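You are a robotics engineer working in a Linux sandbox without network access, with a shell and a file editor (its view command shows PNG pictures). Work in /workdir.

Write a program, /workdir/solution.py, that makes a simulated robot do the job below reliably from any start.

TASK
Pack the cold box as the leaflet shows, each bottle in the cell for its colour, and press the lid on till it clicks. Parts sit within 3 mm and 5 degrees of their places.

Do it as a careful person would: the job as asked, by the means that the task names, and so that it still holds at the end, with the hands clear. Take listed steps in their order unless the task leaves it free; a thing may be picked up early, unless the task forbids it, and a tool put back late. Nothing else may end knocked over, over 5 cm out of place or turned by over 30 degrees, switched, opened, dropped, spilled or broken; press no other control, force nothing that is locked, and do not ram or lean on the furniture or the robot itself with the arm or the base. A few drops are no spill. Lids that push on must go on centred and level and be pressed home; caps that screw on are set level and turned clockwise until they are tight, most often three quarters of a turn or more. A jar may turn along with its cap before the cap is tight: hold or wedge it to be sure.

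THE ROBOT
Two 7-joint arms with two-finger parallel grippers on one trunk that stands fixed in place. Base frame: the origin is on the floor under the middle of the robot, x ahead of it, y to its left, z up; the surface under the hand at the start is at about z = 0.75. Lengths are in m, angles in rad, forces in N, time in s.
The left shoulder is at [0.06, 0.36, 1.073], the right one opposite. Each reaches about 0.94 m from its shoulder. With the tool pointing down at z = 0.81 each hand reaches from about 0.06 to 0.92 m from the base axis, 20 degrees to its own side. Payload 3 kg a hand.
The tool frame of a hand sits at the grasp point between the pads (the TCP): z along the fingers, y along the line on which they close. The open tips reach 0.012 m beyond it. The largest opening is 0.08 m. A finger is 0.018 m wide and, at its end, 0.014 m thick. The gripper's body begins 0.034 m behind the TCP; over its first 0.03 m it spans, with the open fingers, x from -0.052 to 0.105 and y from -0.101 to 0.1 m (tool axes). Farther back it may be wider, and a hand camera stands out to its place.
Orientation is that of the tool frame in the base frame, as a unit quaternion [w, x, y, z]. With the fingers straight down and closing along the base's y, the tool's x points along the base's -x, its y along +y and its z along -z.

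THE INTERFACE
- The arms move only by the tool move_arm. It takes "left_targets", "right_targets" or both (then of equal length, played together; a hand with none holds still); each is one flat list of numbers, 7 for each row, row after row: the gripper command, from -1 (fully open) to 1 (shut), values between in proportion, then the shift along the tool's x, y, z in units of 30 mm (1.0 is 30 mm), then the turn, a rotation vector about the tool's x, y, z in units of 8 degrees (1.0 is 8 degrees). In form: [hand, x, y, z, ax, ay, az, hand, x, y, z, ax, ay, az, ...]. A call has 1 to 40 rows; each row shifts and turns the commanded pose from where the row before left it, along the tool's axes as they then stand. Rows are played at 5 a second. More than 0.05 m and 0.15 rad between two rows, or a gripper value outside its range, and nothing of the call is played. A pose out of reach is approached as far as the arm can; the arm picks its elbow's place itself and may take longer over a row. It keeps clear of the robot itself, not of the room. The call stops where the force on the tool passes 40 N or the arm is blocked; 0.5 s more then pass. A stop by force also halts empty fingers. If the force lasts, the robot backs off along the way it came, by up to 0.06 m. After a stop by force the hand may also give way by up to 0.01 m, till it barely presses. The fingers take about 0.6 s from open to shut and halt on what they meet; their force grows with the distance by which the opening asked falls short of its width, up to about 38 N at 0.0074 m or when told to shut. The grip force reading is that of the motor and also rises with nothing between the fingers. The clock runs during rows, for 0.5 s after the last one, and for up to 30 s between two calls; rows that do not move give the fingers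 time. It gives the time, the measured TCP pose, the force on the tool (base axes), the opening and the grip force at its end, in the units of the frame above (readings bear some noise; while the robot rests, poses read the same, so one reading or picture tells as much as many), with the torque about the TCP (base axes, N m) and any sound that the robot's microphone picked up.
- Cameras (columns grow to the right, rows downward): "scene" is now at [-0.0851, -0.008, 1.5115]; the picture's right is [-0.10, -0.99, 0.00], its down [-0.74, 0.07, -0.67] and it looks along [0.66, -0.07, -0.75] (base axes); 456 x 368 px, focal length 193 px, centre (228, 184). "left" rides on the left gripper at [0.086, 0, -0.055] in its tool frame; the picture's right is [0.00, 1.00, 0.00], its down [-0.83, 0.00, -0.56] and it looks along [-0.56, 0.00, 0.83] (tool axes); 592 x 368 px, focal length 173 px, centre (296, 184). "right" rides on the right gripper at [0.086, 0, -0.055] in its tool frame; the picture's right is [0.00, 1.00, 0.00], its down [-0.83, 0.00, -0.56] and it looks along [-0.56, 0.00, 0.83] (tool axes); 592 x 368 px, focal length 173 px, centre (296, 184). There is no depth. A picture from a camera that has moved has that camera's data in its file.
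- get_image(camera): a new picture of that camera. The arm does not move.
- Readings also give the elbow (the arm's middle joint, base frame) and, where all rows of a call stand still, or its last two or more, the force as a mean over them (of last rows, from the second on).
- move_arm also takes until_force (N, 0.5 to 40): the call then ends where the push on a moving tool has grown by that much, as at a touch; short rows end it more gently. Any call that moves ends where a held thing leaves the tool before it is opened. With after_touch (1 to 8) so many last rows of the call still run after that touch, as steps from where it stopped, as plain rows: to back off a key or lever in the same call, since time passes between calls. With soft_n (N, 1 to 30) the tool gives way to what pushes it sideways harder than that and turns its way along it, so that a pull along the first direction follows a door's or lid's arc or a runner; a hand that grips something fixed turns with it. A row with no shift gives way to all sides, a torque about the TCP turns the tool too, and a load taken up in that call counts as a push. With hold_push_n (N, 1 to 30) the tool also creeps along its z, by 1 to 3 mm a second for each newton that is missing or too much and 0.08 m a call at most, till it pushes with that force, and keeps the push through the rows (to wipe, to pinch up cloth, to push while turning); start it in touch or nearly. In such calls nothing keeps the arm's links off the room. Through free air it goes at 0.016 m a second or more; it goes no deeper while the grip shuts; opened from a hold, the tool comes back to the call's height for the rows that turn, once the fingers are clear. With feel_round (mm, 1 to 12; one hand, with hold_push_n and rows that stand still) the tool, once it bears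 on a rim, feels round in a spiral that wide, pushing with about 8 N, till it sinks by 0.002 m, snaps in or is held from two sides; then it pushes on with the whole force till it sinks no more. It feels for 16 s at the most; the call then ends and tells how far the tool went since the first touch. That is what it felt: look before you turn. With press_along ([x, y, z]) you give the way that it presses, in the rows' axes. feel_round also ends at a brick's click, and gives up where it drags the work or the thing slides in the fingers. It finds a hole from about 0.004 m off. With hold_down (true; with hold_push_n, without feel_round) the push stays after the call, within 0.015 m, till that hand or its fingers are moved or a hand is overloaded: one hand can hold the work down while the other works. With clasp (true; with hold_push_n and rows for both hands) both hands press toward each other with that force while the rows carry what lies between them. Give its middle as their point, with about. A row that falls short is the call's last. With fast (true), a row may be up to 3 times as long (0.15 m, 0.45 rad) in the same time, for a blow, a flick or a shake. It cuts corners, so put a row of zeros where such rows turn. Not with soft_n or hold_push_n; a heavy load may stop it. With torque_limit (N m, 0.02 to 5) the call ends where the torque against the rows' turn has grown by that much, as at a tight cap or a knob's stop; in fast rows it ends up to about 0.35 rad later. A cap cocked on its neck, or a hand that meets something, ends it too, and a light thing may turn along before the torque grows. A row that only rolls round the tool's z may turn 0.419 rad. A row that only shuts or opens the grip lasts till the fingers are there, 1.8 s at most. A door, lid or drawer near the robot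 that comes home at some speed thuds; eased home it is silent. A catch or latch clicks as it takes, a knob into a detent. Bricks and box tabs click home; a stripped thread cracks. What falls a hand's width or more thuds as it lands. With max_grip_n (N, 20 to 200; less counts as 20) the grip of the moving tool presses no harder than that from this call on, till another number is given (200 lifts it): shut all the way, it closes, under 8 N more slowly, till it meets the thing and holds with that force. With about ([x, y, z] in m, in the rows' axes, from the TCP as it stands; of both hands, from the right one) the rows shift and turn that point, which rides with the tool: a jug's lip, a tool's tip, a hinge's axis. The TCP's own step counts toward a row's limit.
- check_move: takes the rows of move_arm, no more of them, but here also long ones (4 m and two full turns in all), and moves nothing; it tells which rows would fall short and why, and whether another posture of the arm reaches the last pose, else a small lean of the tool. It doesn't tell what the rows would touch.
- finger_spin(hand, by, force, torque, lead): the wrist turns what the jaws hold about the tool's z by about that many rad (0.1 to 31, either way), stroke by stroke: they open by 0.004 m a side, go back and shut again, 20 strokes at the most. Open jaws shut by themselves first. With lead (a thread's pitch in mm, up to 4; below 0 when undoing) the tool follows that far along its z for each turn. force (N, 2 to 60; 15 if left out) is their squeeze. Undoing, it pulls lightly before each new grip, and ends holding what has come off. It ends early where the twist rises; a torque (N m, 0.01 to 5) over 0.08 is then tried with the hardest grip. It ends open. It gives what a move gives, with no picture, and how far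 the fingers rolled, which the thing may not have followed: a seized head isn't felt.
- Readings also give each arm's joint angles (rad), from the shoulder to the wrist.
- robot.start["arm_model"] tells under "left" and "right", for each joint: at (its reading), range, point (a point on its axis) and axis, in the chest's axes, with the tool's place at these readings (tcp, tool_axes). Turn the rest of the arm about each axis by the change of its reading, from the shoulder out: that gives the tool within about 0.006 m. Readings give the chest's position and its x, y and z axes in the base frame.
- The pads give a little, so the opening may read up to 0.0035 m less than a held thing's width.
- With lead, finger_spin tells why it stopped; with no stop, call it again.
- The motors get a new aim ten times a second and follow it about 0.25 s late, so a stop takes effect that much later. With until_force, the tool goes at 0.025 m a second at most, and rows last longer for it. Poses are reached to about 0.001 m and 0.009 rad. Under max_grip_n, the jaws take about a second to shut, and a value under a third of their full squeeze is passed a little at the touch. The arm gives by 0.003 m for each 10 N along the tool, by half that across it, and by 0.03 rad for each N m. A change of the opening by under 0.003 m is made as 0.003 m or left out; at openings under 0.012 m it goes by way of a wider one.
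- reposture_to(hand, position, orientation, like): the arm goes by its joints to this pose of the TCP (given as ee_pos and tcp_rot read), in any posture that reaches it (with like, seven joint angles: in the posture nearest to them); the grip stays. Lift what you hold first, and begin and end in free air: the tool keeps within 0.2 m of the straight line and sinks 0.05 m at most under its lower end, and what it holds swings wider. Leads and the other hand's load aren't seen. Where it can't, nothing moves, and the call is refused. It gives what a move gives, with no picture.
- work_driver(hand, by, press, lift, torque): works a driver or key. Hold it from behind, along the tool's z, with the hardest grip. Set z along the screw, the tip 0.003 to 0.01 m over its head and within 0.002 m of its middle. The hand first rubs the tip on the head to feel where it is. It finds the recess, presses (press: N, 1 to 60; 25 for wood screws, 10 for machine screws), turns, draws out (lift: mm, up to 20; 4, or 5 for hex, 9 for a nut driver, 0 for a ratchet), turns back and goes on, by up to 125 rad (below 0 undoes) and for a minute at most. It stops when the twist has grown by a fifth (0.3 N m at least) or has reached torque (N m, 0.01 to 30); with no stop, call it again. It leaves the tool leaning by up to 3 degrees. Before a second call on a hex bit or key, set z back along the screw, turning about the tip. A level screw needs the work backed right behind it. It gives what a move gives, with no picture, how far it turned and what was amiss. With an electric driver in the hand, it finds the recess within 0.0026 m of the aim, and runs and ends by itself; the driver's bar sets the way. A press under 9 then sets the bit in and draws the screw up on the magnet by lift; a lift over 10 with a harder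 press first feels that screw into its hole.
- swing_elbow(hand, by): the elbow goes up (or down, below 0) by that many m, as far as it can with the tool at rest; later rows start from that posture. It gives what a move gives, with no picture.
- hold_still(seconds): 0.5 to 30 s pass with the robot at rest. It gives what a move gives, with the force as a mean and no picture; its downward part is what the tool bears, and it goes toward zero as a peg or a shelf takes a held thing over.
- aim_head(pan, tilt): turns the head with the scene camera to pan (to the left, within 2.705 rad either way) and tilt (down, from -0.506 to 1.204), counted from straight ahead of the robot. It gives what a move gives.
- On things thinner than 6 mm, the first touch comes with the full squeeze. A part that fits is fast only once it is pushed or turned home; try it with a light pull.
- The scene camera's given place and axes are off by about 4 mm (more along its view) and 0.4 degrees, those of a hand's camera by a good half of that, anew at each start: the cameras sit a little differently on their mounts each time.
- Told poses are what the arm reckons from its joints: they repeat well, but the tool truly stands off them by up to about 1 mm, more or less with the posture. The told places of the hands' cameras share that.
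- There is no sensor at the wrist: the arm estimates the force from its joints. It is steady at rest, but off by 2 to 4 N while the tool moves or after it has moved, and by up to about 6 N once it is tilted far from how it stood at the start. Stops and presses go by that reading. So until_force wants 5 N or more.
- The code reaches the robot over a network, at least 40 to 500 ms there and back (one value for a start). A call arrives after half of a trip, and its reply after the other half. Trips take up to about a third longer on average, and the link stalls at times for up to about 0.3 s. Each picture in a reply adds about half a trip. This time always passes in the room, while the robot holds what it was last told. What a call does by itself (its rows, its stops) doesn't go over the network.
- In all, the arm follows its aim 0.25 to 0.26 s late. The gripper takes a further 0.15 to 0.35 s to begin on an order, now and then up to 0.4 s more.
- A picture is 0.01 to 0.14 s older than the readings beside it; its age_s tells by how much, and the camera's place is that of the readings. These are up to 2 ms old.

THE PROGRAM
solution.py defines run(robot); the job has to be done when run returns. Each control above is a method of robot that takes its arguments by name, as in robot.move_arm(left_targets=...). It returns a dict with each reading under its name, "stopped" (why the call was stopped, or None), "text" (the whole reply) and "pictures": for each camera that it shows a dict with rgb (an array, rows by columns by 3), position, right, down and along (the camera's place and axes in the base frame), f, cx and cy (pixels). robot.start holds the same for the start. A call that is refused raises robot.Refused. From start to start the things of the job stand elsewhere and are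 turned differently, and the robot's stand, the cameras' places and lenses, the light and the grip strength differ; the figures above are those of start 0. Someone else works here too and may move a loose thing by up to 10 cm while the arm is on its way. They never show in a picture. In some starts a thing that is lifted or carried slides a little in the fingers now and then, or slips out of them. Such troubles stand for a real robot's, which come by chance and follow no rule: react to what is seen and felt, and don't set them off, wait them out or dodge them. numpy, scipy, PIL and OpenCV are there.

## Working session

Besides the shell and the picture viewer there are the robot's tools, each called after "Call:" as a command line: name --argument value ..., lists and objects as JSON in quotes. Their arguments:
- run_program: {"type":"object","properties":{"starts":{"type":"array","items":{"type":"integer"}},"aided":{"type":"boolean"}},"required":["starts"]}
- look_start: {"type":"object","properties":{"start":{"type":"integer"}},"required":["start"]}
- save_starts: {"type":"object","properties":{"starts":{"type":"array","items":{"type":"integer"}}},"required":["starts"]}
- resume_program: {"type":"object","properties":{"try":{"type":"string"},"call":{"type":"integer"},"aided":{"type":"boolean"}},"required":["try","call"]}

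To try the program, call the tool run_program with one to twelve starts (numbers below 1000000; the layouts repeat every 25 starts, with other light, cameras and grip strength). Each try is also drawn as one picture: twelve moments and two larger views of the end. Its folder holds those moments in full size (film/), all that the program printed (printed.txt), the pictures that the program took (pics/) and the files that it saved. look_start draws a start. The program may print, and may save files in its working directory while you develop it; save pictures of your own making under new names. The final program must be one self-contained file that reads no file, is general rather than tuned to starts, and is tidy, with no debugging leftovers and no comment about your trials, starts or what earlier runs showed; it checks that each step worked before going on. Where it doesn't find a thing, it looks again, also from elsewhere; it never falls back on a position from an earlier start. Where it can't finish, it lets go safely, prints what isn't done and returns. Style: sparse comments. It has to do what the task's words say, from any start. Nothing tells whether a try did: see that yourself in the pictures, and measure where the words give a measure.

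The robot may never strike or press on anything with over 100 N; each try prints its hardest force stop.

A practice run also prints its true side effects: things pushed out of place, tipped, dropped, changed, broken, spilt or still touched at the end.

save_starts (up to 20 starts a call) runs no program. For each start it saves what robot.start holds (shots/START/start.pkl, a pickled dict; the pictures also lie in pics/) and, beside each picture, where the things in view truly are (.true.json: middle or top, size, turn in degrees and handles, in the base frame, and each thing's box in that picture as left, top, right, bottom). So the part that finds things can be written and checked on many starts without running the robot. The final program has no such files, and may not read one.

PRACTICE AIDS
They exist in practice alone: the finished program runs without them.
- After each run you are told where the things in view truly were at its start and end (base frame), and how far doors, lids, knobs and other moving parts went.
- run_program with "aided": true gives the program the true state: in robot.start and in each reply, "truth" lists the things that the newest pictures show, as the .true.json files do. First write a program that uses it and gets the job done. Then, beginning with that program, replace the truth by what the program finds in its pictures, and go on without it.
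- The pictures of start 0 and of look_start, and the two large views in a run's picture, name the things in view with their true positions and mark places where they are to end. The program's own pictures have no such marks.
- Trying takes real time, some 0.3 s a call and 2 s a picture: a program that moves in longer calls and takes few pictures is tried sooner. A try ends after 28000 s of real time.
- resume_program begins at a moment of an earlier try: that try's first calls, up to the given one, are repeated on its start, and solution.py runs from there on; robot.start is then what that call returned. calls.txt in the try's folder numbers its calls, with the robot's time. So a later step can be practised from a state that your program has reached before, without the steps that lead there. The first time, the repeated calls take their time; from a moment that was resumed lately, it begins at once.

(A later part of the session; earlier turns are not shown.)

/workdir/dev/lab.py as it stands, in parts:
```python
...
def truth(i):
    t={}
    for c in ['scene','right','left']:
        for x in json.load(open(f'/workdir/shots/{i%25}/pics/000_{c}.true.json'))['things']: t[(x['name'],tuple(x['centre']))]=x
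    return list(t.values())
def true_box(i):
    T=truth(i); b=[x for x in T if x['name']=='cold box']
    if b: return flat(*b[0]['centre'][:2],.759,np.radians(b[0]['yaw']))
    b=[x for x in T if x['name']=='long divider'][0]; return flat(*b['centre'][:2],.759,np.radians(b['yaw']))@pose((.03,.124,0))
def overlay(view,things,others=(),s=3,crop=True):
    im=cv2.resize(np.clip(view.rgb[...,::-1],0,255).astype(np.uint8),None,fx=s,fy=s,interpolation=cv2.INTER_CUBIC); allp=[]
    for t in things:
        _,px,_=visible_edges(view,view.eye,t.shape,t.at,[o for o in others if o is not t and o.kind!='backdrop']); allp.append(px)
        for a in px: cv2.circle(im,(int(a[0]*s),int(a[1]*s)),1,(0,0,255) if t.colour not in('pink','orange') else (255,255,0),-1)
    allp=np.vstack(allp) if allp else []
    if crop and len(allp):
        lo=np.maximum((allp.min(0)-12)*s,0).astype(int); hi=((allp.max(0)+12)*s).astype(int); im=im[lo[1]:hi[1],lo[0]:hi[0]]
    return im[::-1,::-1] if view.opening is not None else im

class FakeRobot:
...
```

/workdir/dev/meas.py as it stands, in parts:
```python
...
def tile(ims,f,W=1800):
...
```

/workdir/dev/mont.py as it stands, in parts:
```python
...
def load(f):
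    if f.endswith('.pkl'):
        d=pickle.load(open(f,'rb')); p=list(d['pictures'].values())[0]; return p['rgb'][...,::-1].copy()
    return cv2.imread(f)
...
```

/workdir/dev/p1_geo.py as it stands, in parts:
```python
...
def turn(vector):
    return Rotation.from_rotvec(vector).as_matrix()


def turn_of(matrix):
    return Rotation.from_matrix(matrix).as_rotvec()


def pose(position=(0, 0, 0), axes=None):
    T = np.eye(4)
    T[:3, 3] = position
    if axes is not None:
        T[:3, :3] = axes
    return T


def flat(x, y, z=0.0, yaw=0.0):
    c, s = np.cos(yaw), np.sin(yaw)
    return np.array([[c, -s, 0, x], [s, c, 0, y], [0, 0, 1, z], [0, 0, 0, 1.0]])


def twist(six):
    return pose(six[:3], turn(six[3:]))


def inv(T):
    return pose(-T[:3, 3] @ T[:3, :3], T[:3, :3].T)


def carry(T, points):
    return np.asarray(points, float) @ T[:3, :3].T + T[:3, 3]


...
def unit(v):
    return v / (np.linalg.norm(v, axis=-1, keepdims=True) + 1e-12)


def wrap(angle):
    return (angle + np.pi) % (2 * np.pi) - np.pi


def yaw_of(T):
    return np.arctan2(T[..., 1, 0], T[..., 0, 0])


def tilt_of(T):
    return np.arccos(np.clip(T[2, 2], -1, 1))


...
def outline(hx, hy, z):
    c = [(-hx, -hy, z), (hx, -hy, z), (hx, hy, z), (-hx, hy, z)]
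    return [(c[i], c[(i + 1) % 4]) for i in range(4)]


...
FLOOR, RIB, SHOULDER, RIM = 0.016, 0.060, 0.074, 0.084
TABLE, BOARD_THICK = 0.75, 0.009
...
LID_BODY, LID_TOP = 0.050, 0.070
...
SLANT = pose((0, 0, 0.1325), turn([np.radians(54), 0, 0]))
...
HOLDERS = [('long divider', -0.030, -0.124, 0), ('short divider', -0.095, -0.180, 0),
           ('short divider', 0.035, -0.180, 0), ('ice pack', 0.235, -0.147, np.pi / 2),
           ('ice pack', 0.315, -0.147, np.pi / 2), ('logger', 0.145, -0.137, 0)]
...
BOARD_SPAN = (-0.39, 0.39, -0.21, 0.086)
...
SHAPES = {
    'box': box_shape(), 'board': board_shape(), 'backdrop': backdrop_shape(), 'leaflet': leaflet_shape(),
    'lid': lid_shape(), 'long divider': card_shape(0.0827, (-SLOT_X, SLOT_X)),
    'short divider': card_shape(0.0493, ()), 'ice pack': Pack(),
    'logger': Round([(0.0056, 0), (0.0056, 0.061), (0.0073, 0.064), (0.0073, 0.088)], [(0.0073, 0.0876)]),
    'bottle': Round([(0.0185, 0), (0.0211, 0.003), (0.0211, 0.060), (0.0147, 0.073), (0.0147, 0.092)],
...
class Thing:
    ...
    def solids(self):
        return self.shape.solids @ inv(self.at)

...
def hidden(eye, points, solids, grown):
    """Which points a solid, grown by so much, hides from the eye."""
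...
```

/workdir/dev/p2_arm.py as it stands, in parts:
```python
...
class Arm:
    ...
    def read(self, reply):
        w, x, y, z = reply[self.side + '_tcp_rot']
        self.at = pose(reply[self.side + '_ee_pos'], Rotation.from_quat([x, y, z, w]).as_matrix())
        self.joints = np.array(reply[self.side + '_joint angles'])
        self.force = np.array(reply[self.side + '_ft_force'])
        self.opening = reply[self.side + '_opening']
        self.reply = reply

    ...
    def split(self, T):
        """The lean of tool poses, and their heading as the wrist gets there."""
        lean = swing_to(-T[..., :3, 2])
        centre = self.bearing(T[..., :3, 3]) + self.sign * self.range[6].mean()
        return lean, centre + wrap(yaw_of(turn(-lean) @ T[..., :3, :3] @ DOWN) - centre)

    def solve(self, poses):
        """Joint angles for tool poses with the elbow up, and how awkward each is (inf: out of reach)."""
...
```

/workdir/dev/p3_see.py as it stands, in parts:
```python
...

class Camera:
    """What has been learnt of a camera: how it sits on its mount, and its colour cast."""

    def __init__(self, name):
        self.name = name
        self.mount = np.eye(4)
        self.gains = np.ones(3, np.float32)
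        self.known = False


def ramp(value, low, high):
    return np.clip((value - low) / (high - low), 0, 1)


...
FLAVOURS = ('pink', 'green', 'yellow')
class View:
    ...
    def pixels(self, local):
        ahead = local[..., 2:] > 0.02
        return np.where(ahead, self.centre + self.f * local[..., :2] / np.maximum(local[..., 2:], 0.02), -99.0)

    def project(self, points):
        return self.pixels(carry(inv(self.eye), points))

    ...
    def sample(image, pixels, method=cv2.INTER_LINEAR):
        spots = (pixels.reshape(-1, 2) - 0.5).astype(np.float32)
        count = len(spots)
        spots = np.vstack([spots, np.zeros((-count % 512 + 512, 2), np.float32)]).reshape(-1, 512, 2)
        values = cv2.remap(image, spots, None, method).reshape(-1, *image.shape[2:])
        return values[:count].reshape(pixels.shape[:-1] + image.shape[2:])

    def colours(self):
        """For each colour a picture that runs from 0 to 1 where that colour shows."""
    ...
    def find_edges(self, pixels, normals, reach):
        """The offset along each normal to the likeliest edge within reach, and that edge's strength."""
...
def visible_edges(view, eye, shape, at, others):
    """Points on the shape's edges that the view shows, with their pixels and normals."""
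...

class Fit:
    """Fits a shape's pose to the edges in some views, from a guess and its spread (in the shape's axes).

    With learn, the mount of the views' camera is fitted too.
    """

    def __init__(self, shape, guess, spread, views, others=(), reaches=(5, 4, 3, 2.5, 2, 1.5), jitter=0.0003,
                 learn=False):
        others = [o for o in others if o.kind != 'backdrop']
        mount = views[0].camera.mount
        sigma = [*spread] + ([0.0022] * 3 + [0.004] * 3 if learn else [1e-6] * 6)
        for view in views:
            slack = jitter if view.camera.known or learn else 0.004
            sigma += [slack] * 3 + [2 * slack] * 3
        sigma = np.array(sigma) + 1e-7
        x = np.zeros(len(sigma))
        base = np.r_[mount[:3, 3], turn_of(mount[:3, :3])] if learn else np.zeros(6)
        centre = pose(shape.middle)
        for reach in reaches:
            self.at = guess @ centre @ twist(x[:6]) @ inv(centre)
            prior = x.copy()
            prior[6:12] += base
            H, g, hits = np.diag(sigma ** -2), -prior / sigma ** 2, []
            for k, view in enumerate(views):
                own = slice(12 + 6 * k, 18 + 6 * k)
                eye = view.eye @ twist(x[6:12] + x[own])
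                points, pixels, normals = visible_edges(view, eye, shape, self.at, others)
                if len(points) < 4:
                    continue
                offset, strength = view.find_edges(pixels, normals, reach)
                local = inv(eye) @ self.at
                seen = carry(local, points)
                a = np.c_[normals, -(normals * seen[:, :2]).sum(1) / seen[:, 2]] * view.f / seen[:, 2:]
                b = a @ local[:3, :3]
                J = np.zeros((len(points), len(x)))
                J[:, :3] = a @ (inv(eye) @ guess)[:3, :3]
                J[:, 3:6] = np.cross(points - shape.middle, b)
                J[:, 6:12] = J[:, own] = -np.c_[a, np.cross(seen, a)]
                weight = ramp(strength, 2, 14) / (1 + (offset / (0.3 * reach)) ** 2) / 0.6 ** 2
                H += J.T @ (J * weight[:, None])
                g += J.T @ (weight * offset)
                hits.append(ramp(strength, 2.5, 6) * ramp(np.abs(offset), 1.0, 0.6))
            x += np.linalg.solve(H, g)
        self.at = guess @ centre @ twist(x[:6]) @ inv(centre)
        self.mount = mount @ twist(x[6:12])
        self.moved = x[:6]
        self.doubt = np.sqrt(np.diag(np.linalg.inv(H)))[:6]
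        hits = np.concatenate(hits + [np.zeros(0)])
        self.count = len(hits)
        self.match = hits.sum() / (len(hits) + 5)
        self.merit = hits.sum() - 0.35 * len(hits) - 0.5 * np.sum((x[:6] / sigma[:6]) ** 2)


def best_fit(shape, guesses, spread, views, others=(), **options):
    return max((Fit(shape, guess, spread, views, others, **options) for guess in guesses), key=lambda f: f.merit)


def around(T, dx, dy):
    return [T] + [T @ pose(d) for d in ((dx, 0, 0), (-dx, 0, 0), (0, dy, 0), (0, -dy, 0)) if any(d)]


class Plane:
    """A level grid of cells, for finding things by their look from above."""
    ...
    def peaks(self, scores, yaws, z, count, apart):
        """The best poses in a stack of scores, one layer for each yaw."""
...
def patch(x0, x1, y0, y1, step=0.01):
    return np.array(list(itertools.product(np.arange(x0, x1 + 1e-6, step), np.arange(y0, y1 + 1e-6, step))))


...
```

```bash
cd /workdir/dev; cat > p5_find.py <<'E'
# ---------------------------------------------------------------- finding things

def in_sight(view, points, things):
    """The pixels of points, and which of them are in the picture with none of the things in the way."""
    pixels = view.project(points)
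    seen = View.sample(view.usable, pixels) > 0.99
    for thing in things:
        if thing.kind != 'backdrop' and seen.any():
            seen[seen] = ~hidden(view.eye[:3, 3], points[seen], thing.solids(), -0.001)
    return pixels, seen


def learn_white(camera, box, views):
    """Takes the camera's colour cast from the white box."""
    rim = np.vstack([np.linspace(a, b, 20) for a, b in outline(0.122, 0.0545, RIM)])
    shades = []
    for view in views:
        pixels, seen = in_sight(view, carry(box.at, rim), [])
        shades += [s for s in View.sample(view.rgb, pixels)[seen] if s.min() > 25 and s.max() < 245]
    if len(shades) > 10:
        white = np.median(shades / np.mean(shades, axis=1, keepdims=True), axis=0)
        camera.gains = np.clip(1 / white, 0.75, 1.3).astype(np.float32)


def edge_picture(view, slack):
    """For each of eight directions, where the picture has an edge that runs so, give or take some pixels."""
    smooth = cv2.GaussianBlur(view.rgb, (0, 0), 0.7)
    gx, gy = (cv2.Sobel(smooth, -1, *order, scale=1 / 8) for order in ((1, 0), (0, 1)))
    xx, yy, xy = (gx * gx).sum(2), (gy * gy).sum(2), (gx * gy).sum(2)
    strength = ramp(np.hypot(xx - yy, 2 * xy) ** 0.25, 1.0, 2.4) * view.usable
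    runs = np.arctan2(2 * xy, xx - yy) / 2 + np.pi / 2
    layers = [strength * ramp(np.abs(wrap(2 * (runs - k * np.pi / 8))) / 2, 0.4, 0.25) for k in range(8)]
    layers = np.stack([cv2.GaussianBlur(cv2.dilate(layer.astype(np.float32), np.ones((slack, slack))), (0, 0), 1.2)
                       for layer in layers], 2)
    return layers - 0.7 * layers.mean(2, keepdims=True)


def search_edges(lines, plane, z, yaws, views, count, allowed=None):
    """The places on the plane where the views best show these lines."""
    lines = np.array(lines, float)
    pieces = np.maximum(1, np.linalg.norm(lines[:, 1] - lines[:, 0], axis=1) // 0.04).astype(int)
    points = np.vstack([np.linspace(a, b, 2 * n + 1)[1::2] for (a, b), n in zip(lines, pieces)])
    ways = np.repeat(unit(lines[:, 1] - lines[:, 0]), pieces, axis=0)
    cells = plane.points(z)
    allowed = np.ones(cells.shape[:2], bool) if allowed is None else allowed
    total, shown = np.zeros((2, len(yaws), allowed.sum()))
    for view in views:
        picture, eye = edge_picture(view, 5), inv(view.eye)
        origins = carry(eye, cells[allowed]).astype(np.float32)[:, None]
        for k, yaw in enumerate(yaws):
            axes = (eye @ plane.frame @ flat(0, 0, 0, yaw))[:3, :3].astype(np.float32)
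            local, along = origins + points.astype(np.float32) @ axes.T, ways.astype(np.float32) @ axes.T
            run = along[:, :2] * local[..., 2:] - local[..., :2] * along[:, 2:]
            layer = np.round(np.arctan2(run[..., 1], run[..., 0]) * 8 / np.pi).astype(int) % 8
            col, row = np.moveaxis(np.clip(view.pixels(local), 0, view.size - 1).astype(int), -1, 0)
            total[k] += picture[row, col, layer].sum(1)
            shown[k] += view.usable[row, col].sum(1)
    scores = np.full((len(yaws), *allowed.shape), -9.0)
    scores[:, allowed] = total / (0.7 * shown + 0.3 * len(points) * len(views))
    return [T for _, T in plane.peaks(scores, yaws, z, count, 0.025)]


def find_leaflet(board, views, things):
    plane = Plane(board.at, -0.6, 0.7, -0.1, 0.45, 0.012)
    guesses = search_edges(SHAPES['leaflet'].lines, plane, -BOARD_THICK, np.radians(np.arange(-24, 25, 4)), views, 4)
    return best_fit(SHAPES['leaflet'], guesses, (0.015, 0.015, 0.003, 0.02, 0.003, 0.05), views, things)


# Where the leaflet's two bottle steps draw the left, middle and right bottle: across and up the sheet.
DRAWN_ROWS = ((1, ((-0.063, -0.018), (-0.050, -0.020), (-0.036, -0.022))),
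              (-1, ((0.039, -0.027), (0.052, -0.029), (0.065, -0.031))))


def read_leaflet(leaflet, view):
    """The colour for each cell as (column, row, colour) in the leaflet's order; None where it isn't clear."""
    maps, cells = view.colours(), []
    spot = np.c_[patch(-0.003, 0.003, -0.005, 0.005, 0.001), np.zeros(77)]
    for row, bottles in DRAWN_ROWS:
        for column, (u, v) in zip((-1, 0, 1), bottles):
            pixels = view.project(carry(leaflet.at @ SLANT, spot + (u, v, 0)))
            shares = sorted((View.sample(maps[c], pixels).mean(), c) for c in FLAVOURS)
            dev('read', row, column, [(round(float(s), 2), c) for s, c in shares[1:]])  #DEV
            if shares[-1][0] < 0.15 + 2 * shares[-2][0]:
                return None
            cells.append((column, row, shares[-1][1]))
    return cells


def find_lid(board, views, things):
    plane = Plane(board.at, -0.55, 0.55, -0.25, 0.2, 0.008)
    allowed = (np.abs(plane.x) > 0.19) | (np.abs(plane.y) > 0.12)
    for view in views:
        allowed &= View.sample(view.usable, view.project(plane.points(LID_BODY))) > 0
    if not allowed.any():
        return None
    lines = outline(0.1342, 0.0666, LID_BODY) + outline(0.1342, 0.0666, 0) + outline(0.0444, 0.0126, LID_TOP)
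    guesses = search_edges(lines, plane, 0, np.radians(np.arange(0, 180, 5)), views, 5, allowed)
    return best_fit(SHAPES['lid'], guesses, (0.01, 0.01, 0.004, 0.03, 0.03, 0.08), views, things)


def support(board, point):
    """The height of the board or the table at a point, in the box frame."""
    x, y, _ = np.moveaxis(carry(inv(board.at), point), -1, 0)
    x0, x1, y0, y1 = BOARD_SPAN
    return np.where((x > x0) & (x < x1) & (y > y0) & (y < y1), 0, -BOARD_THICK)


def levelled(T):
    """The same pose of a round thing, spun so that its y axis is level."""
    axis = T[:3, 2]
    return pose(T[:3, 3], turn([0, 0, np.arctan2(axis[1], axis[0])]) @ turn([0, tilt_of(T), 0]))


BOTTLE_CORE = np.array([(0, 0, z) for z in (0.008, 0.025, 0.045, 0.062, 0.075, 0.086)]
                       + [(r * np.cos(a), r * np.sin(a), z) for r, z in ((0.015, 0.01), (0.015, 0.055), (0.009, 0.085))
                          for a in np.arange(4) * np.pi / 2])


def colour_volumes(plane, heights, views, things):
    """For each bottle colour, how well all views agree that a cell is filled with it."""
    points = np.stack([plane.points(z) for z in heights]).reshape(-1, 3)
    maps = [view.colours() for view in views]
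    pixels = [view.project(points) for view in views]
    votes = {c: np.array([View.sample(m[c], p) for m, p in zip(maps, pixels)]) for c in (*FLAVOURS, 'white')}
    coloured = sum(votes[c] for c in FLAVOURS)
    likely = coloured.sum(0) > 0.9
    seen = np.zeros(coloured.shape, bool)
    seen[:, likely] = [in_sight(view, points[likely], things)[1] for view in views]
    volumes = {}
    for colour in FLAVOURS:
        weight = seen * np.clip(1 - 0.7 * (coloured - votes[colour]) - 0.4 * votes['white'], 0, 1)
        volumes[colour] = ((weight * votes[colour]).sum(0) / (weight.sum(0) + 0.4)).reshape(len(heights), *plane.x.shape)
    return volumes


def find_bottles(board, views, things, wanted):
    """Bottles of the wanted colours that stand, lean or lie among the other things, the clearest first."""
    plane = Plane(board.at, -0.6, 0.7, -0.27, 0.25, 0.006)
    heights = np.arange(-0.006, 0.1, plane.cell)
    volumes = colour_volumes(plane, heights, views, things)
    stances = [np.eye(3)] + [turn([0, 0, yaw]) @ turn([0, tilt, 0]) for tilt in np.radians((30, 45, 60, 75, 90))
                             for yaw in np.arange(24) * np.pi / 12]
    shape, corner = SHAPES['bottle'], np.array([plane.x[0, 0], plane.y[0, 0], heights[0]])
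    cells = np.stack(np.meshgrid(heights, plane.y[:, 0], plane.x[0], indexing='ij')[::-1], -1)
    wanted, found = list(wanted), []

    def candidates(colour):
        volume = volumes[colour]
        rows, cols = np.nonzero(volume[2:10].max(0) > 0.45)
        spots = np.c_[plane.x[rows, cols], plane.y[rows, cols], np.zeros(len(rows))]
        options = []
        for axes in stances if len(spots) else []:
            feet = spots - axes @ shape.middle
            feet[:, 2] = support(board, carry(board.at, feet * 0.5 + spots * 0.5)) + 0.0211 * np.hypot(*axes[:2, 2])
            index = np.round((feet[:, None] + BOTTLE_CORE @ axes.T - corner) / plane.cell).astype(int)[..., ::-1]
            scores = volume[tuple(np.moveaxis(np.clip(index, 0, np.array(volume.shape) - 1), -1, 0))].mean(1)
            options.append((scores.max() + 0.04 * (axes[2, 2] == 1), board.at @ pose(feet[scores.argmax()], axes)))
        return sorted(options, key=lambda o: -o[0])

    while wanted:
        colour, options = max(((c, candidates(c)) for c in set(wanted)), key=lambda o: o[1][0][0] if o[1] else 0)
        if not options or options[0][0] < 0.45:
            break
        middle = carry(options[0][1], shape.middle)
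        guesses = [T for score, T in options if score > 0.8 * options[0][0]
                   and np.linalg.norm(carry(T, shape.middle) - middle) < 0.04][:5]
        fit = max((fit_bottle(T, board, views, things + found, 0.005) for T in guesses), key=lambda f: f.merit)
        bottle = Thing('bottle', fit.at, colour)
        dev('bottle', colour, options[0][0], fit.match, carry(inv(board.at), bottle.middle()) * 1e3, np.degrees(tilt_of(fit.at)))  #DEV
        local = carry(inv(inv(board.at) @ fit.at), cells) - shape.middle
        for volume in volumes.values():
            volume[(np.hypot(local[..., 0], local[..., 1]) < 0.026) & (np.abs(local[..., 2]) < 0.052)] = 0
        if fit.match > 0.3:
            found.append(bottle)
            wanted.remove(colour)
    return found


def fit_bottle(guess, board, views, things, spread, **options):
    """Fits a loose bottle; one that comes out about upright is taken to stand on the board or the table."""
    shape = SHAPES['bottle']
    if tilt_of(guess) > 0.15:
        fit = Fit(shape, guess, (spread, spread, spread, 25 * spread, 25 * spread, 0), views, things, **options)
        if tilt_of(fit.at) > 0.25:
            fit.at = levelled(fit.at)
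            return fit
        guess = fit.at
    x, y, _ = carry(inv(board.at), carry(guess, shape.middle))
    standing = board.at @ flat(x, y, support(board, guess[:3, 3]))
    return Fit(shape, standing, (spread, spread, 0.001, 0.01, 0.01, 0), views, things, **options)


E
cat >> lab.py <<'E'

def dev(*a):
    if VERB: print('   ',*[('%.3g'%v if isinstance(v,(float,np.floating)) else v.round(1) if isinstance(v,np.ndarray) else v) for v in a])
VERB=True
def load_run(run,ks=None,calibrated=False):
    d=glob.glob('/workdir/runs/'+run)[0]; cams={n:Camera(n) for n in('left','right','scene')}; V=[]
    for f in ([d+'/v%03d.pkl'%k for k in ks] if ks is not None else sorted(glob.glob(d+'/v*.pkl'))):
        p=pickle.load(open(f,'rb')); v=View(p['picture'],cams[p['name']],p['opening']); v.truth=p['truth']; V.append(v)
        v.things=[]
        for k,at,c,pk in p['things']: t=Thing(k,at,c); t.packed=pk; v.things.append(t)
        if calibrated: v.camera.mount=p['mount']; v.camera.gains=p['gains']; v.camera.known=True
    return V
E
cat > t2.py <<'E'
from lab import *
import lab
ims=[]
for run in sys.argv[1:]:
    V=load_run(run); i=int(run.split('start')[1]); B=true_box(i); W=V[0].things[:3]; box,board,_=W; t0=time.time()
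    W+=[Thing(n,board.at@flat(x,y,0,yaw)) for n,x,y,yaw in HOLDERS]
    for vs in ([V[:3]]+([V[8:11]] if len(V)>10 else [])):
        c=vs[0].camera
        f=best_fit(box.shape,around(box.at,.008,.008),(.012,.012,.003,.002,.002,.03),vs,W[1:],learn=True,reaches=(7,5,4,3,2,1.5,1.5))
        c.mount=f.mount; c.known=True; box.at=f.at; learn_white(c,box,vs); e=inv(B)@f.at
        print(run,c.name,'box err',(e[:3,3]*1e3).round(1),np.degrees(turn_of(e[:3,:3])).round(2),'match %.2f'%f.match,'mount',(f.mount[:3,3]*1e3).round(1),c.gains.round(2))
    board.at=box.at; W[3:]=[Thing(n,board.at@flat(x,y,0,yaw)) for n,x,y,yaw in HOLDERS]; t1=time.time()
    f=find_leaflet(board,V[3:7],W); e=inv(B)@f.at; t2=time.time()
    tl=[x for x in truth(i) if 'leaflet' in x['name']][0]
    print('  leaflet',(e[:3,3]*1e3).round(1),np.degrees(turn_of(e[:3,:3])).round(1),'%.2f'%f.match,'true',(carry(inv(B),tl['centre'])*1e3).round())
    L=Thing('leaflet',f.at); f=Fit(L.shape,L.at,(.004,.004,.003,.02,.003,.02),V[3:8],W); L.at=f.at; W.append(L)
    lab.VERB=False
    print('  ',[c[2] for c in read_leaflet(L,V[7]) or []])
    u,v=np.meshgrid(np.arange(-.11,.11,.0005),np.arange(.02,-.06,-.0005)); im=View.sample(V[7].rgb*V[7].camera.gains,V[7].project(carry(L.at@SLANT,np.stack([u,v,0*u],-1))),cv2.INTER_CUBIC)[...,::-1].clip(0,255).astype(np.uint8).copy()
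    for _,bs in DRAWN_ROWS:
        for a,b in bs: cv2.rectangle(im,(int((a+.107)*2000),int((.015-b)*2000)),(int((a+.113)*2000),int((.025-b)*2000)),(255,0,0),1)
    ims.append(im)
    t3=time.time(); bs=find_bottles(board,V[:8],W,FLAVOURS*2); t4=time.time()
    for b in bs:
        tr=min((x for x in truth(i) if x['name'].startswith(b.colour)),key=lambda x:np.linalg.norm(x['centre']-b.middle()))
        print('   ',b.colour,((b.middle()-tr['centre'])*1e3).round(1),'tilt %.0f/%s'%(np.degrees(tilt_of(b.at)),tr.get('tilt')),end=';')
    print(len(bs))
    f=find_lid(board,V[-2:],W+bs); tr=[x for x in truth(i) if 'lid' in x['name']][0]
    print('  lid',((f.at[:3,3]+(0,0,.036)-tr['centre'])*1e3).round(1),'yaw err %.1f tilt %.1f match %.2f'%((np.degrees(yaw_of(f.at))-tr['yaw']+90)%180-90,np.degrees(tilt_of(f.at)),f.match),'times %.1f %.1f %.1f %.1f'%(t1-t0,t2-t1,t4-t3,time.time()-t4))
tile(ims,'/workdir/v/a.png',1320)
E
python t2.py 006_start0 006_start4 007_start{2,5,7,8,13,26}
```

```text
006_start0 right box err [ 0.4  0.1 -1.8] [0.18 0.02 0.1 ] match 0.91 mount [ 1.1 -0.4 -0.6] [0.94 0.98 1.09]
006_start0 left box err [ 0.4  0.1 -0.4] [ 0.12 -0.04  0.27] match 0.90 mount [ 2.3 -0.5  1.9] [0.95 0.98 1.08]
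  leaflet [-67.7 234.8  -9. ] [ 3.  -0.2 -3. ] 0.51 true [348. 235. 124.]
   []
    pink [ 0.  -0.1 -0.9] tilt 0/0;    green [-0.1  0.4 -1.1] tilt 1/0;    pink [-0.2 -0.4 -1. ] tilt 0/0;    green [-0.5 -0.4 -1.6] tilt 0/0;    yellow [ 1.  -0.9 -3.5] tilt 49/43;    yellow [-0.6  1.4 -0.2] tilt 91/90;6
  lid [ 0.3 -0.4 -0. ] yaw err 0.5 tilt 0.7 match 0.82 times 0.6 0.8 2.6 0.6
006_start4 left box err [  0.8 -14.2  -3.1] [ 0.31 -0.29  0.31] match 0.60 mount [-1.1  1.3  1.9] [0.99 0.97 1.04]
  leaflet [-247.8 -111.7  -14.1] [ 1.  -0.3 -1. ] 0.45 true [348. 235. 124.]
   []
    pink [-2.4 -0.1 -4.8] tilt 1/0;    pink [-1.8 -0.8 -3.1] tilt 1/0;    yellow [-2.5 -0.7 -5.1] tilt 1/0;    green [-1.8 -1.2 -2.5] tilt 91/90;    green [-12.6  -1.6  -0.3] tilt 93/90;5
  lid [ 0.4 -0.4 -0.8] yaw err 0.5 tilt 1.9 match 0.93 times 0.3 0.9 2.0 0.6
007_start2 right box err [ 1.2  0.1 -2.1] [ 0.04 -0.01 -0.06] match 0.97 mount [0.4 2.3 0.5] [1.06 0.97 0.98]
007_start2 left box err [0.4 0.3 1.2] [-0.03  0.03 -0.09] match 0.98 mount [0.2 1.  2.1] [0.98 1.   1.01]
  leaflet [  0.3 -74.9  -8.5] [ 0.3 -0.  -0.1] 0.50 true [345. 240. 124.]
   []
    green [-0.3 -0.6 -1.1] tilt 0/0;    pink [-0.7 -1.2 -0.9] tilt 1/0;    green [ 0.3 -0.3 -0.3] tilt 0/0;    yellow [-0.4 -0.2 -1.1] tilt 0/0;    yellow [-0.4 -1.1 -1. ] tilt 1/0;    pink [-15.5   3.2   3.1] tilt 35/0;6
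  lid [1.9 0.1 0.8] yaw err -0.6 tilt 0.4 match 0.89 times 0.7 0.9 2.4 0.8
007_start5 right box err [ 1.7  0.5 -4.3] [-0.14  0.07 -0.18] match 0.93 mount [-2.3 -0.3 -3.1] [0.94 1.   1.07]
007_start5 left box err [ 0.8 -0.4 -3. ] [-0.1  -0.08 -0.13] match 0.84 mount [ 0.4 -0.4  0.5] [0.96 1.   1.05]
  leaflet [-575.   199.3  -12. ] [-0.  -0.1 -0.3] 0.41 true [349. 235. 124.]
   []
    yellow [-3.   1.7 -2.8] tilt 1/0;    pink [-1.3  0.1 -3.7] tilt 1/0;    pink [-1.3 -0.3 -3.7] tilt 1/0;    green [-2.1 -1.8 -4.3] tilt 0/0;    green [-1.3  1.  -6.6] tilt 1/0;    yellow [-10.6  -4.   -0.4] tilt 45/42;6
  lid [ 0.8 -0.7 -3.3] yaw err -0.2 tilt 0.3 match 0.90 times 0.7 0.9 2.4 0.6
007_start7 right box err [-4.3  0.2 -2.4] [ 0.2  -0.5   0.34] match 0.71 mount [ 0.7  0.3 -1.3] [1.02 0.99 1.  ]
007_start7 left box err [-0.4 -0.2 -2.2] [ 0.01 -0.28  0.19] match 0.93 mount [-0.8 -0.4 -0.9] [1.01 0.99 0.99]
  leaflet [-84.2 259.4 -14.3] [-0.5 -0.5  5. ] 0.51 true [351. 254. 124.]
   []
    pink [-5.   2.4 -1.6] tilt 2/0;    green [-0.1 -1.2 -1.1] tilt 0/0;    pink [ 1.   0.3 -0.6] tilt 0/0;    green [ 0.5 -0.3 -0.3] tilt 0/0;    yellow [0.2 0.4 0.9] tilt 1/0;    yellow [-14.1  -5.1  -1.6] tilt 1/0;6
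  lid [ 0.4 -0.3 -2.2] yaw err 0.5 tilt 0.8 match 0.93 times 0.6 0.9 2.6 0.7
007_start8 right box err [ 0.3 -0.1 -3.6] [0.17 0.11 0.1 ] match 0.98 mount [ 0.8 -1.6 -2.9] [0.93 0.97 1.12]
007_start8 left box err [ 0.5 -0.8 -3.2] [-0.04  0.07 -0.03] match 0.94 mount [-0.5  0.4  0.4] [0.97 0.98 1.06]
  leaflet [-47.4 -41.7 -11.9] [0.2 0.1 0.2] 0.50 true [349. 235. 124.]
   []
    pink [-0.8  0.6 -2.8] tilt 0/0;    green [-0.7 -0.1 -3.1] tilt 0/0;    pink [ 0.  -0.2 -3. ] tilt 1/0;    green [-0.8  0.1 -3.1] tilt 0/0;    yellow [-1.3 -0.8 -2.8] tilt 90/90;    yellow [27.4 -9.8 -7.6] tilt 60/49;6
  lid [-0.8  0.8 -3. ] yaw err -0.4 tilt 0.0 match 0.90 times 0.6 0.9 2.3 0.6
007_start13 right box err [ 0.6 -1.7 -0.7] [ 0.06  0.12 -0.15] match 0.93 mount [-0.7  0.1 -0.3] [0.96 0.97 1.07]
007_start13 left box err [ 0.8 -0.7 -0.9] [0.04 0.03 0.14] match 0.95 mount [-0.9  0.7  0.4] [0.97 0.98 1.05]
  leaflet [348.1 251.3  -6.6] [ 0.6 -0.3 -3.7] 0.55 true [352. 259. 124.]
   ['pink', 'yellow', 'green', 'yellow', 'green', 'pink']
    pink [-1.7  1.  -0.5] tilt 0/0;    pink [-1.9  1.9 -1.1] tilt 0/0;    yellow [-1.7  1.6 -1. ] tilt 0/0;    green [-0.9  2.5 -0.8] tilt 1/0;    yellow [-2.7  0.9 -0.4] tilt 0/0;    green [-1.1  1.9 -3.5] tilt 65/61;6
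  lid [-1.4 -0.2  1.2] yaw err 0.4 tilt 2.5 match 0.68 times 0.6 0.8 2.5 0.7
007_start26 left box err [-0.7 -0.8 -0.3] [-0.11  0.03  0.13] match 0.93 mount [-0.3  0.4  0.3] [0.98 0.99 1.03]Traceback (most recent call last):
  File "/workdir/dev/t2.py", line 14, in <module>
    tl=[x for x in truth(i) if 'leaflet' in x['name']][0]
       ~~~~~~~~~~~~~~~~~~~~~~~~~~~~~~~~~~~~~~~~~~~~~~~^^^
IndexError: list index out of range
```

View /workdir/v/a.png

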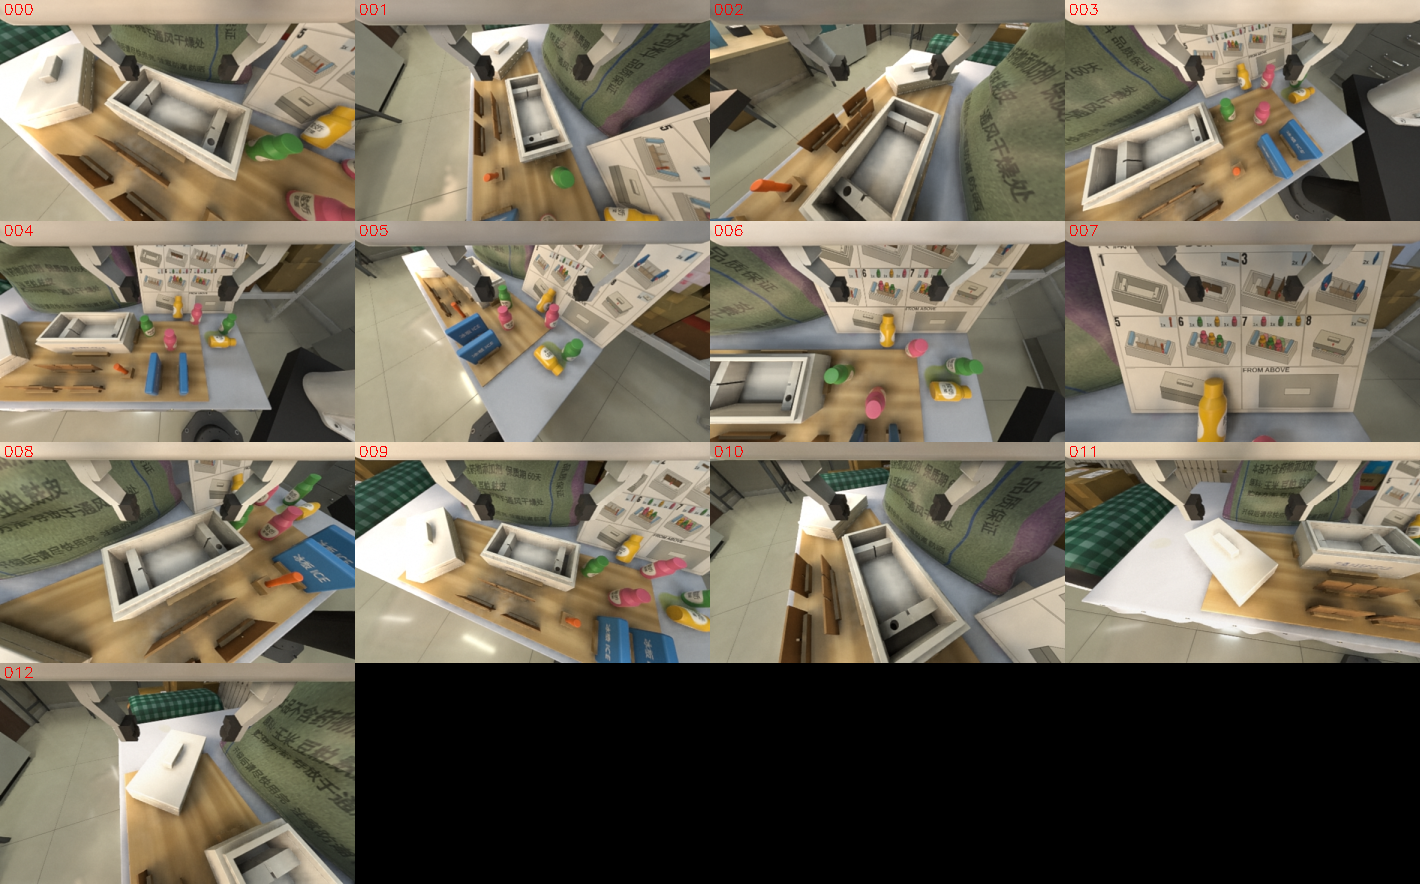

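```bash
cd /workdir/dev; cat > t3.py <<'E'
from lab import *
for run in sys.argv[1:]:
    V=load_run(run); i=int(run.split('start')[1]); B=true_box(i); W=V[0].things[:3]; box,board,_=W; board.at=B
    W+=[Thing(n,board.at@flat(x,y,0,yaw)) for n,x,y,yaw in HOLDERS]
    for vs in ([V[:7]]+([V[8:13]] if len(V)>10 else [])):
        out=[]
        for z in (.97,.98,.99,1,1.01,1.02,1.03):
            for v in vs: v.f=172.9*z
            f=Fit(box.shape,B,(.003,.003,.003,.002,.002,.03),vs,W[1:],learn=True,reaches=(4,3,2,1.5,1.5))
            out.append('%.0f(%.1f,%.1f)'%(f.merit,(f.at[2,3]-.759)*1e3,f.mount[2,3]*1e3))
        print(run[4:],vs[0].camera.name[0],' '.join(out))
E
python t3.py 006_start0 006_start4 007_start{2,5,7,8,13,26}; python -c "
from lab import *
print([x['size'] for x in truth(0) if x['name'] in('cold box','cold box lid')]); print([FakeRobot(i).start['pictures']['left']['f'] for i in range(5)],[FakeRobot(i).start['pictures']['scene']['f'] for i in range(5)])"
```

```text
start0 r 923(3.0,0.2) 1412(1.8,0.4) 1468(0.8,-0.7) 1488(0.1,-2.2) 1116(-0.7,-3.2) 869(-0.2,-4.5) 786(-0.6,-5.1)
start0 l 703(3.8,0.0) 692(2.3,0.2) 943(5.7,-2.2) 1175(0.1,1.5) 1170(-1.1,0.6) 1142(-2.4,-0.4) 968(-3.1,-1.0)
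start4 l 1152(1.2,2.3) 1630(0.8,2.3) 1657(0.2,0.7) 1671(-0.5,-0.8) 1676(-1.2,-2.3) 1235(-3.4,-0.7) 1109(-3.3,-1.9)
start2 r 1026(-1.2,2.6) 1334(-1.4,1.9) 1414(-2.2,1.5) 1617(-2.8,1.0) 1520(-2.6,-0.6) 1223(-4.1,-0.7) 1083(-4.9,-1.3)
start2 l 857(9.9,-3.0) 1025(7.1,-0.5) 1328(3.7,2.0) 1374(0.5,2.8) 1383(-1.0,1.9) 1377(-2.5,1.1) 1320(-4.0,0.2)
start5 r 1467(-0.2,0.5) 1522(-0.5,-1.3) 1470(-0.9,-2.9) 1063(-1.2,-3.1) 777(-0.9,-2.9) 741(-1.2,-0.7) 692(-2.1,-0.5)
start5 l 806(5.6,-1.9) 983(3.1,-1.2) 1105(-0.9,0.8) 1077(-2.0,-0.2) 1039(-3.4,-1.0) 890(-3.6,-1.6) 589(-3.6,-1.3)
start7 r 1476(-9.7,12.5) 1548(-7.9,8.7) 1685(-1.6,1.1) 1692(-1.7,-1.0) 1490(-1.5,-3.0) 1030(-1.9,-3.9) 596(-3.0,-2.4)
start7 l 1167(2.8,1.0) 1216(1.2,0.3) 1236(-0.3,-0.5) 1083(-1.9,-0.6) 830(-3.6,-0.1) 717(-2.3,-1.3) 636(-3.9,-1.0)
start8 r 1595(0.8,0.2) 1652(-0.0,-1.3) 1520(0.5,-3.4) 1268(-0.1,-4.6) 953(-3.7,-1.5) 732(-5.8,-0.0) 592(-3.5,-0.2)
start8 l 1047(2.6,0.5) 1144(0.6,1.3) 1242(-0.6,0.3) 1229(-2.4,-0.1) 1106(-4.5,-0.3) 1007(-6.6,-0.3) 684(-6.3,-0.4)
start13 r 996(-1.4,4.8) 1348(-1.8,3.9) 1654(1.1,0.3) 1659(1.1,-1.8) 1662(0.9,-3.8) 1425(0.1,-4.5) 782(-1.3,-1.2)
start13 l 652(2.0,0.2) 976(3.5,0.5) 1122(2.2,-0.2) 1203(-1.0,0.6) 1218(-1.7,-0.8) 1236(-2.6,-2.0) 885(-4.8,-1.2)
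start26 l 1036(-1.1,4.0) 1103(-0.3,1.9) 1457(0.3,1.9) 1660(-0.1,0.2) 1663(-0.4,-1.6) 1652(-0.8,-3.3) 1382(-1.6,-4.0)
[[0.268, 0.133, 0.072], [0.268, 0.133, 0.084]]
[172.9, 172.9, 172.9, 172.9, 172.9] [192.8, 215.3, 199.9, 175.3, 196.5]
```

```bash
cd /workdir/dev; python - <<'E'
s=open('p3_see.py').read()
s=s.replace('''    """What has been learnt of a camera: how it sits on its mount, and its colour cast."""''','''    """What has been learnt of a camera: how it sits on its mount, its lens and its colour cast."""''')
s=s.replace("""        self.mount = np.eye(4)
        self.gains""","""        self.mount = np.eye(4)
        self.lens = np.zeros(3)
        self.gains""")
s=s.replace("""        return np.where(ahead, self.centre + self.f * local[..., :2] / np.maximum(local[..., 2:], 0.02), -99.0)
""","""        stretch, shift = 1 + self.camera.lens[0], self.camera.lens[1:]
        slope = local[..., :2] / np.maximum(local[..., 2:], 0.02)
        return np.where(ahead, self.centre + self.f * (stretch * slope + shift), -99.0)
""")
a=s.index("class Fit:"); b=s.index("def best_fit")
s=s[:a]+'''class Fit:
    """Fits a shape's pose to the edges in some views, from a guess and its spread (in the shape's axes).

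    Given the pose as each view alone shows it (apart), it also calibrates the views' camera.
    """

    def __init__(self, shape, guess, spread, views, others=(), reaches=(5, 4, 3, 2.5, 2, 1.5), jitter=0.0003,
                 apart=None):
        others = [o for o in others if o.kind != 'backdrop']
        camera = views[0].camera
        sigma = [*spread] + ([0.0018] * 3 + [0.004] * 3 + [0.012, PP, PP] if apart else [0] * 9)
        for view in views:
            slack = jitter if view.camera.known or apart else 0.004
            sigma += [slack] * 3 + [2 * slack] * 3
        sigma = np.array(sigma) + 1e-7
        x = np.zeros(len(sigma))
        own = [slice(15 + 6 * k, 21 + 6 * k) for k in range(len(views))]
        if apart:
            for view, part, T in zip(views, own, apart):
                x[part] = untwist(inv(view.told) @ guess @ inv(T) @ view.eye)
        centre = pose(shape.middle)
        self.at = guess
        for reach in reaches:
            H, g, hits = np.diag(sigma ** -2), -x / sigma ** 2, []
            for view, part in zip(views, own):
                eye = (view.told if apart else view.eye) @ twist(x[6:12] + x[part])
                points, pixels, normals = visible_edges(view, eye, shape, self.at, others)
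                if len(points) < 4:
                    continue
                offset, strength = view.find_edges(pixels, normals, reach)
                local = inv(eye) @ self.at
                seen = carry(local, points)
                outward = (normals * seen[:, :2]).sum(1) / seen[:, 2]
                a = np.c_[normals, -outward] * view.f / seen[:, 2:]
                J = np.zeros((len(points), len(x)))
                J[:, :3] = a @ (inv(eye) @ guess)[:3, :3]
                J[:, 3:6] = np.cross(points - shape.middle, a @ local[:3, :3])
                J[:, 6:12] = J[:, part] = -np.c_[a, np.cross(seen, a)]
                J[:, 12:15] = view.f * np.c_[outward, normals]
                weight = ramp(strength, 2, 14) / (1 + (offset / (0.3 * reach)) ** 2) / 0.6 ** 2
                H += J.T @ (J * weight[:, None])
                g += J.T @ (weight * offset)
                hits.append(ramp(strength, 2.5, 6) * ramp(np.abs(offset), 1.0, 0.6))
            x += np.linalg.solve(H, g)
            self.at = guess @ centre @ twist(x[:6]) @ inv(centre)
            if apart:
                camera.mount, camera.lens = twist(x[6:12]), x[12:15].copy()
        self.moved = x[:6]
        self.doubt = np.sqrt(np.diag(np.linalg.inv(H)))[:6]
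        self.x=x; self.sd=np.sqrt(np.diag(np.linalg.inv(H)))  #DEV
        hits = np.concatenate(hits + [np.zeros(0)])
        self.count = len(hits)
        self.match = hits.sum() / (len(hits) + 5)
        self.merit = hits.sum() - 0.35 * len(hits) - 0.5 * np.sum((x[:6] / sigma[:6]) ** 2)


'''+s[b:]
s=s.replace("class Camera:","PP = 0.01\nclass Camera:")
open('p3_see.py','w').write(s)
s=open('p1_geo.py').read()
s=s.replace('''def inv(T):''','''def untwist(T):
    return np.r_[T[:3, 3], turn_of(T[:3, :3])]


def inv(T):''')
open('p1_geo.py','w').write(s)
s=open('p5_find.py').read()
s=s.replace('''def learn_white(''','''def calibrate(box, views, things):
    """Learns a hand camera's mount and lens from its views of the box, and returns the fit of the box."""
    camera, guess, apart = views[0].camera, box.at, []
    camera.mount, camera.lens, camera.known = np.eye(4), np.zeros(3), False
    steps = (-0.016, -0.008, 0, 0.008, 0.016)
    for view in views:
        guesses = [guess @ pose((x, y, 0)) for x in steps for y in steps if not apart or np.hypot(x, y) < 0.012]
        fit = best_fit(box.shape, guesses, (0.01, 0.01, 0.003, 0.005, 0.005, 0.03), [view], things, reaches=(4, 3, 2, 1.5))
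        fit = Fit(box.shape, fit.at, (0.01, 0.01, 0.01, 0.03, 0.03, 0.03), [view], things, (3, 2, 2, 1.5), 0, None)
        guess = flat(*fit.at[:3, 3], yaw_of(fit.at))
        apart.append(fit.at)
    guess[2, 3] = TABLE + BOARD_THICK
    for height in (0.02, 0.0006):
        fit = Fit(box.shape, guess, (0.01, 0.01, height, 0.001, 0.001, 0.03), views, things, (2.5, 2, 2, 1.5, 1.5), apart=apart)
        dev('calib', height, fit.match, fit.x[2] * 1e3, fit.sd[2] * 1e3, fit.x[6:15] * 1e3, fit.sd[12:15] * 1e3)  #DEV
        if abs(fit.moved[2]) > 0.005:
            break
        apart = [fit.at] * len(views)
    camera.known = True
    learn_white(camera, box, views)
    return fit


def learn_white(''',1)
open('p5_find.py','w').write(s)
E
cat > t3.py <<'E'
from lab import *
for run in sys.argv[1:]:
    V=load_run(run); i=int(run.split('start')[1]); B=true_box(i); W=V[0].things[:3]; box,board,_=W
    W+=[Thing(n,B@flat(x,y,0,yaw)) for n,x,y,yaw in HOLDERS]
    for vs in ([V[:3]]+([V[8:11]] if len(V)>10 else [])):
        f=calibrate(box,vs,W[1:]); print(run[4:],((inv(B)@f.at)[:3,3]*1e3).round(1))
E
sed -i 's/def dev(\*a):/np.set_printoptions(suppress=True,linewidth=200)\ndef dev(*a):/' lab.py
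python t3.py 006_start0 006_start4 007_start{2,5,7,8,13,26} | grep -v 0.0006
```

```text
    calib 0.02 0.903 -2.98 1.75 [ 0.5 -0.4 -0.  -0.6  2.   4.2  2.1 -3.7  1.4] [2.6 1.3 2.2]
start0 [ 0.4  0.1 -0.3]
    calib 0.02 0.902 1.34 1.73 [ 2.3  0.6  0.9  3.1 -0.5 -3.6 -2.9  1.4  0.8] [2.4 1.3 2.3]
start0 [ 0.5 -0.1  0.1]
    calib 0.02 0.937 -0.318 1.75 [ 1.8 -0.2 -1.1 -2.2 -2.7 -1.7  0.4 -1.3  1.3] [2.5 1.4 2.5]
start4 [ 0.4 -0.8 -0. ]
    calib 0.02 0.975 -3.3 1.88 [ 0.6  1.6  1.4  2.2  3.6  1.6 -0.4  3.4  0.6] [2.3 1.6 2.1]
start2 [ 1.3  0.3 -0.3]
    calib 0.02 0.75 -5.22 1.53 [14.4  3.   7.5  1.7 -3.3 12.2  5.4  7.9 12.6] [2.7 1.5 2.7]
start2 [ -9.4 -10.   -5.2]
    calib 0.02 0.789 -1.31 1.87 [  8.2  -4.7  -4.1   9.5   3.6  -4.8  -7.4   1.1 -11.4] [2.3 1.5 2.1]
start5 [ 3.8 -8.7 -0.2]
    calib 0.02 0.89 -1.98 1.9 [-1.3 -2.  -1.2 -3.8  1.1  2.1  4.3 -4.  -4.2] [2.7 1.6 2.4]
start5 [ 1.6  0.3 -0.2]
    calib 0.02 0.944 -3.26 1.89 [ 0.8 -0.2 -0.2 -3.1 -0.4  1.2  2.4 -1.5  2.1] [2.6 1.4 2.2]
start7 [-0.5 -0.7 -0.3]
    calib 0.02 0.93 -3.33 1.74 [-1.  -1.  -0.9  0.4 -0.6 -1.   3.4  1.   3.2] [2.5 1.4 2.4]
start7 [-0.6 -0.3 -0.4]
    calib 0.02 0.918 -8.94 1.51 [ 0.6 -0.1  4.8 -0.4 10.3 -8.5 -2.9 -2.9  5.8] [2.5 1.3 2.3]
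start8 [-4.1 -4.2 -8.9]
    calib 0.02 0.942 -3.17 1.75 [-0.2  0.7 -0.   0.8  1.2 -2.2  1.   1.3  3.2] [2.4 1.3 2.3]
start8 [ 0.9 -0.7 -0.3]
    calib 0.02 0.933 -1.77 1.89 [-0.7 -0.1 -0.1 -1.  -2.3  0.4  3.   0.7  2.3] [2.6 1.4 2.2]
start13 [ 0.6 -1.7 -0.2]
    calib 0.02 0.953 -0.535 1.85 [-0.8  0.7  0.6  0.6  0.4  1.1 -1.5 -0.1 -4.2] [2.  1.4 2. ]
start13 [ 0.9 -0.7 -0. ]
    calib 0.02 0.933 -0.528 1.9 [-0.2  0.1  0.  -3.9 -3.  -2.1  2.3  0.7  0.7] [2.7 1.5 2.3]
start26 [-0.7 -0.6 -0.1]
```

```bash
cd /workdir/dev; cat > t4.py <<'E'
from lab import *
ims=[]
for run in sys.argv[1:]:
    V=load_run(run); i=int(run.split('start')[1]); B=true_box(i); W=V[0].things[:3]; box,board,_=W; board.at=B
    W+=[Thing(n,B@flat(x,y,0,yaw)) for n,x,y,yaw in HOLDERS]
    print(run,'start guess',((inv(B)@box.at)[:3,3]*1e3).round(1))
    for k in (0,1,2,3,6,8,9,10):
        v=V[k]; 
        fs=[Fit(box.shape,B@pose((x,y,z)),(.005,.005,.005,.01,.01,.02),[v],W[1:],(4,3,2,1.5,1.5),0) for x in(-.004,.004) for y in (-.004,.004) for z in (-.006,0,.006)]
        f=max(fs,key=lambda f:f.merit); c=pose((0,0,.07))
        e=inv(v.eye)@f.at@c; t=inv(v.eye)@B@c
        print('  ',k,'cam-frame shift',((e-t)[:3,3]*1e3).round(1),'at',(t[:3,3]*1e3).round(),'%.2f'%f.match,f.count)
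        if k<3: ims.append(overlay(v,[Thing('box',f.at)],W[1:],2))
tile(ims,'/workdir/v/a.png',1500)
E
python t4.py 007_start{5,8}
```

```text
007_start5 start guess [ 0.4  0.5 -0.3]
   0 cam-frame shift [ 0.7 -0.9  7. ] at [  1.   6. 211.] 0.85 579
   1 cam-frame shift [ 3.  -0.7  4.2] at [  0. -55. 304.] 0.95 467
   2 cam-frame shift [ 2.9 -3.1  5.6] at [  0.   8. 211.] 0.97 635
   3 cam-frame shift [-0.  -0.4  7.4] at [206. -78. 247.] 0.85 442
   6 cam-frame shift [ 3.1 -0.2  6.8] at [ 301. -115.  222.] 0.96 293
   8 cam-frame shift [-3.1 -2.6  0.2] at [  2.   4. 210.] 0.70 580
   9 cam-frame shift [-4.  -0.4  4. ] at [ -0.   5. 310.] 0.91 500
   10 cam-frame shift [-3.4 -2.7  3.4] at [  0.   4. 210.] 0.77 619
007_start8 start guess [ 0.2 -2.2 -0.4]
   0 cam-frame shift [ 2.  -1.2  8. ] at [ -0. -34. 209.] 0.86 655
   1 cam-frame shift [-1.6  0.2  6.8] at [ -2.   7. 310.] 0.97 463
   2 cam-frame shift [0.1 3.5 4.8] at [ -2. -78. 193.] 0.74 532
   3 cam-frame shift [-1.7 -0.3  6.7] at [206. -75. 250.] 0.98 444
   6 cam-frame shift [-8.   6.2 -2.5] at [ 301. -112.  223.] 0.69 304
   8 cam-frame shift [-1.  -0.7 -3.5] at [  1.   7. 211.] 0.71 581
   9 cam-frame shift [ 1.9 -2.3  0.8] at [ -1.   5. 310.] 0.94 500
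   10 cam-frame shift [ 4.1 -2.8  7.3] at [ -1. -36. 208.] 0.60 595
```

```bash
cd /workdir/dev; cat > t4.py <<'E'
from lab import *
ims=[]
for run,k in (('007_start8',2),('007_start8',10),('007_start5',8)):
    V=load_run(run); i=int(run.split('start')[1]); B=true_box(i); W=V[0].things[:3]; box,board,_=W; board.at=B
    W+=[Thing(n,B@flat(x,y,0,yaw)) for n,x,y,yaw in HOLDERS]
    v=V[k]; rng=np.random.default_rng(0)
    fs=[Fit(box.shape,B@pose(rng.normal(0,.005,3)),(.005,.005,.005,.01,.01,.02),[v],W[1:],(4,3,2,1.5,1.5),0) for _ in range(40)]
    print(np.sort([f.match for f in fs]).round(2)[::-1][:25])
    f=max(fs,key=lambda f:f.merit)
    ims.append(overlay(v,[Thing('box',f.at)],W[1:],2))
tile(ims,'/workdir/v/a.png',1500)
E
python t4.py
```

```text
[0.96 0.96 0.88 0.84 0.83 0.79 0.78 0.74 0.71 0.71 0.7  0.67 0.66 0.66 0.65 0.64 0.64 0.63 0.62 0.62 0.62 0.61 0.61 0.6  0.6 ]
[0.93 0.93 0.92 0.91 0.8  0.78 0.77 0.74 0.74 0.71 0.69 0.66 0.66 0.65 0.64 0.63 0.63 0.62 0.61 0.6  0.59 0.58 0.57 0.57 0.56]
[0.83 0.79 0.77 0.76 0.74 0.72 0.71 0.7  0.65 0.63 0.62 0.61 0.61 0.6  0.6  0.59 0.59 0.58 0.57 0.57 0.57 0.57 0.56 0.56 0.54]
```

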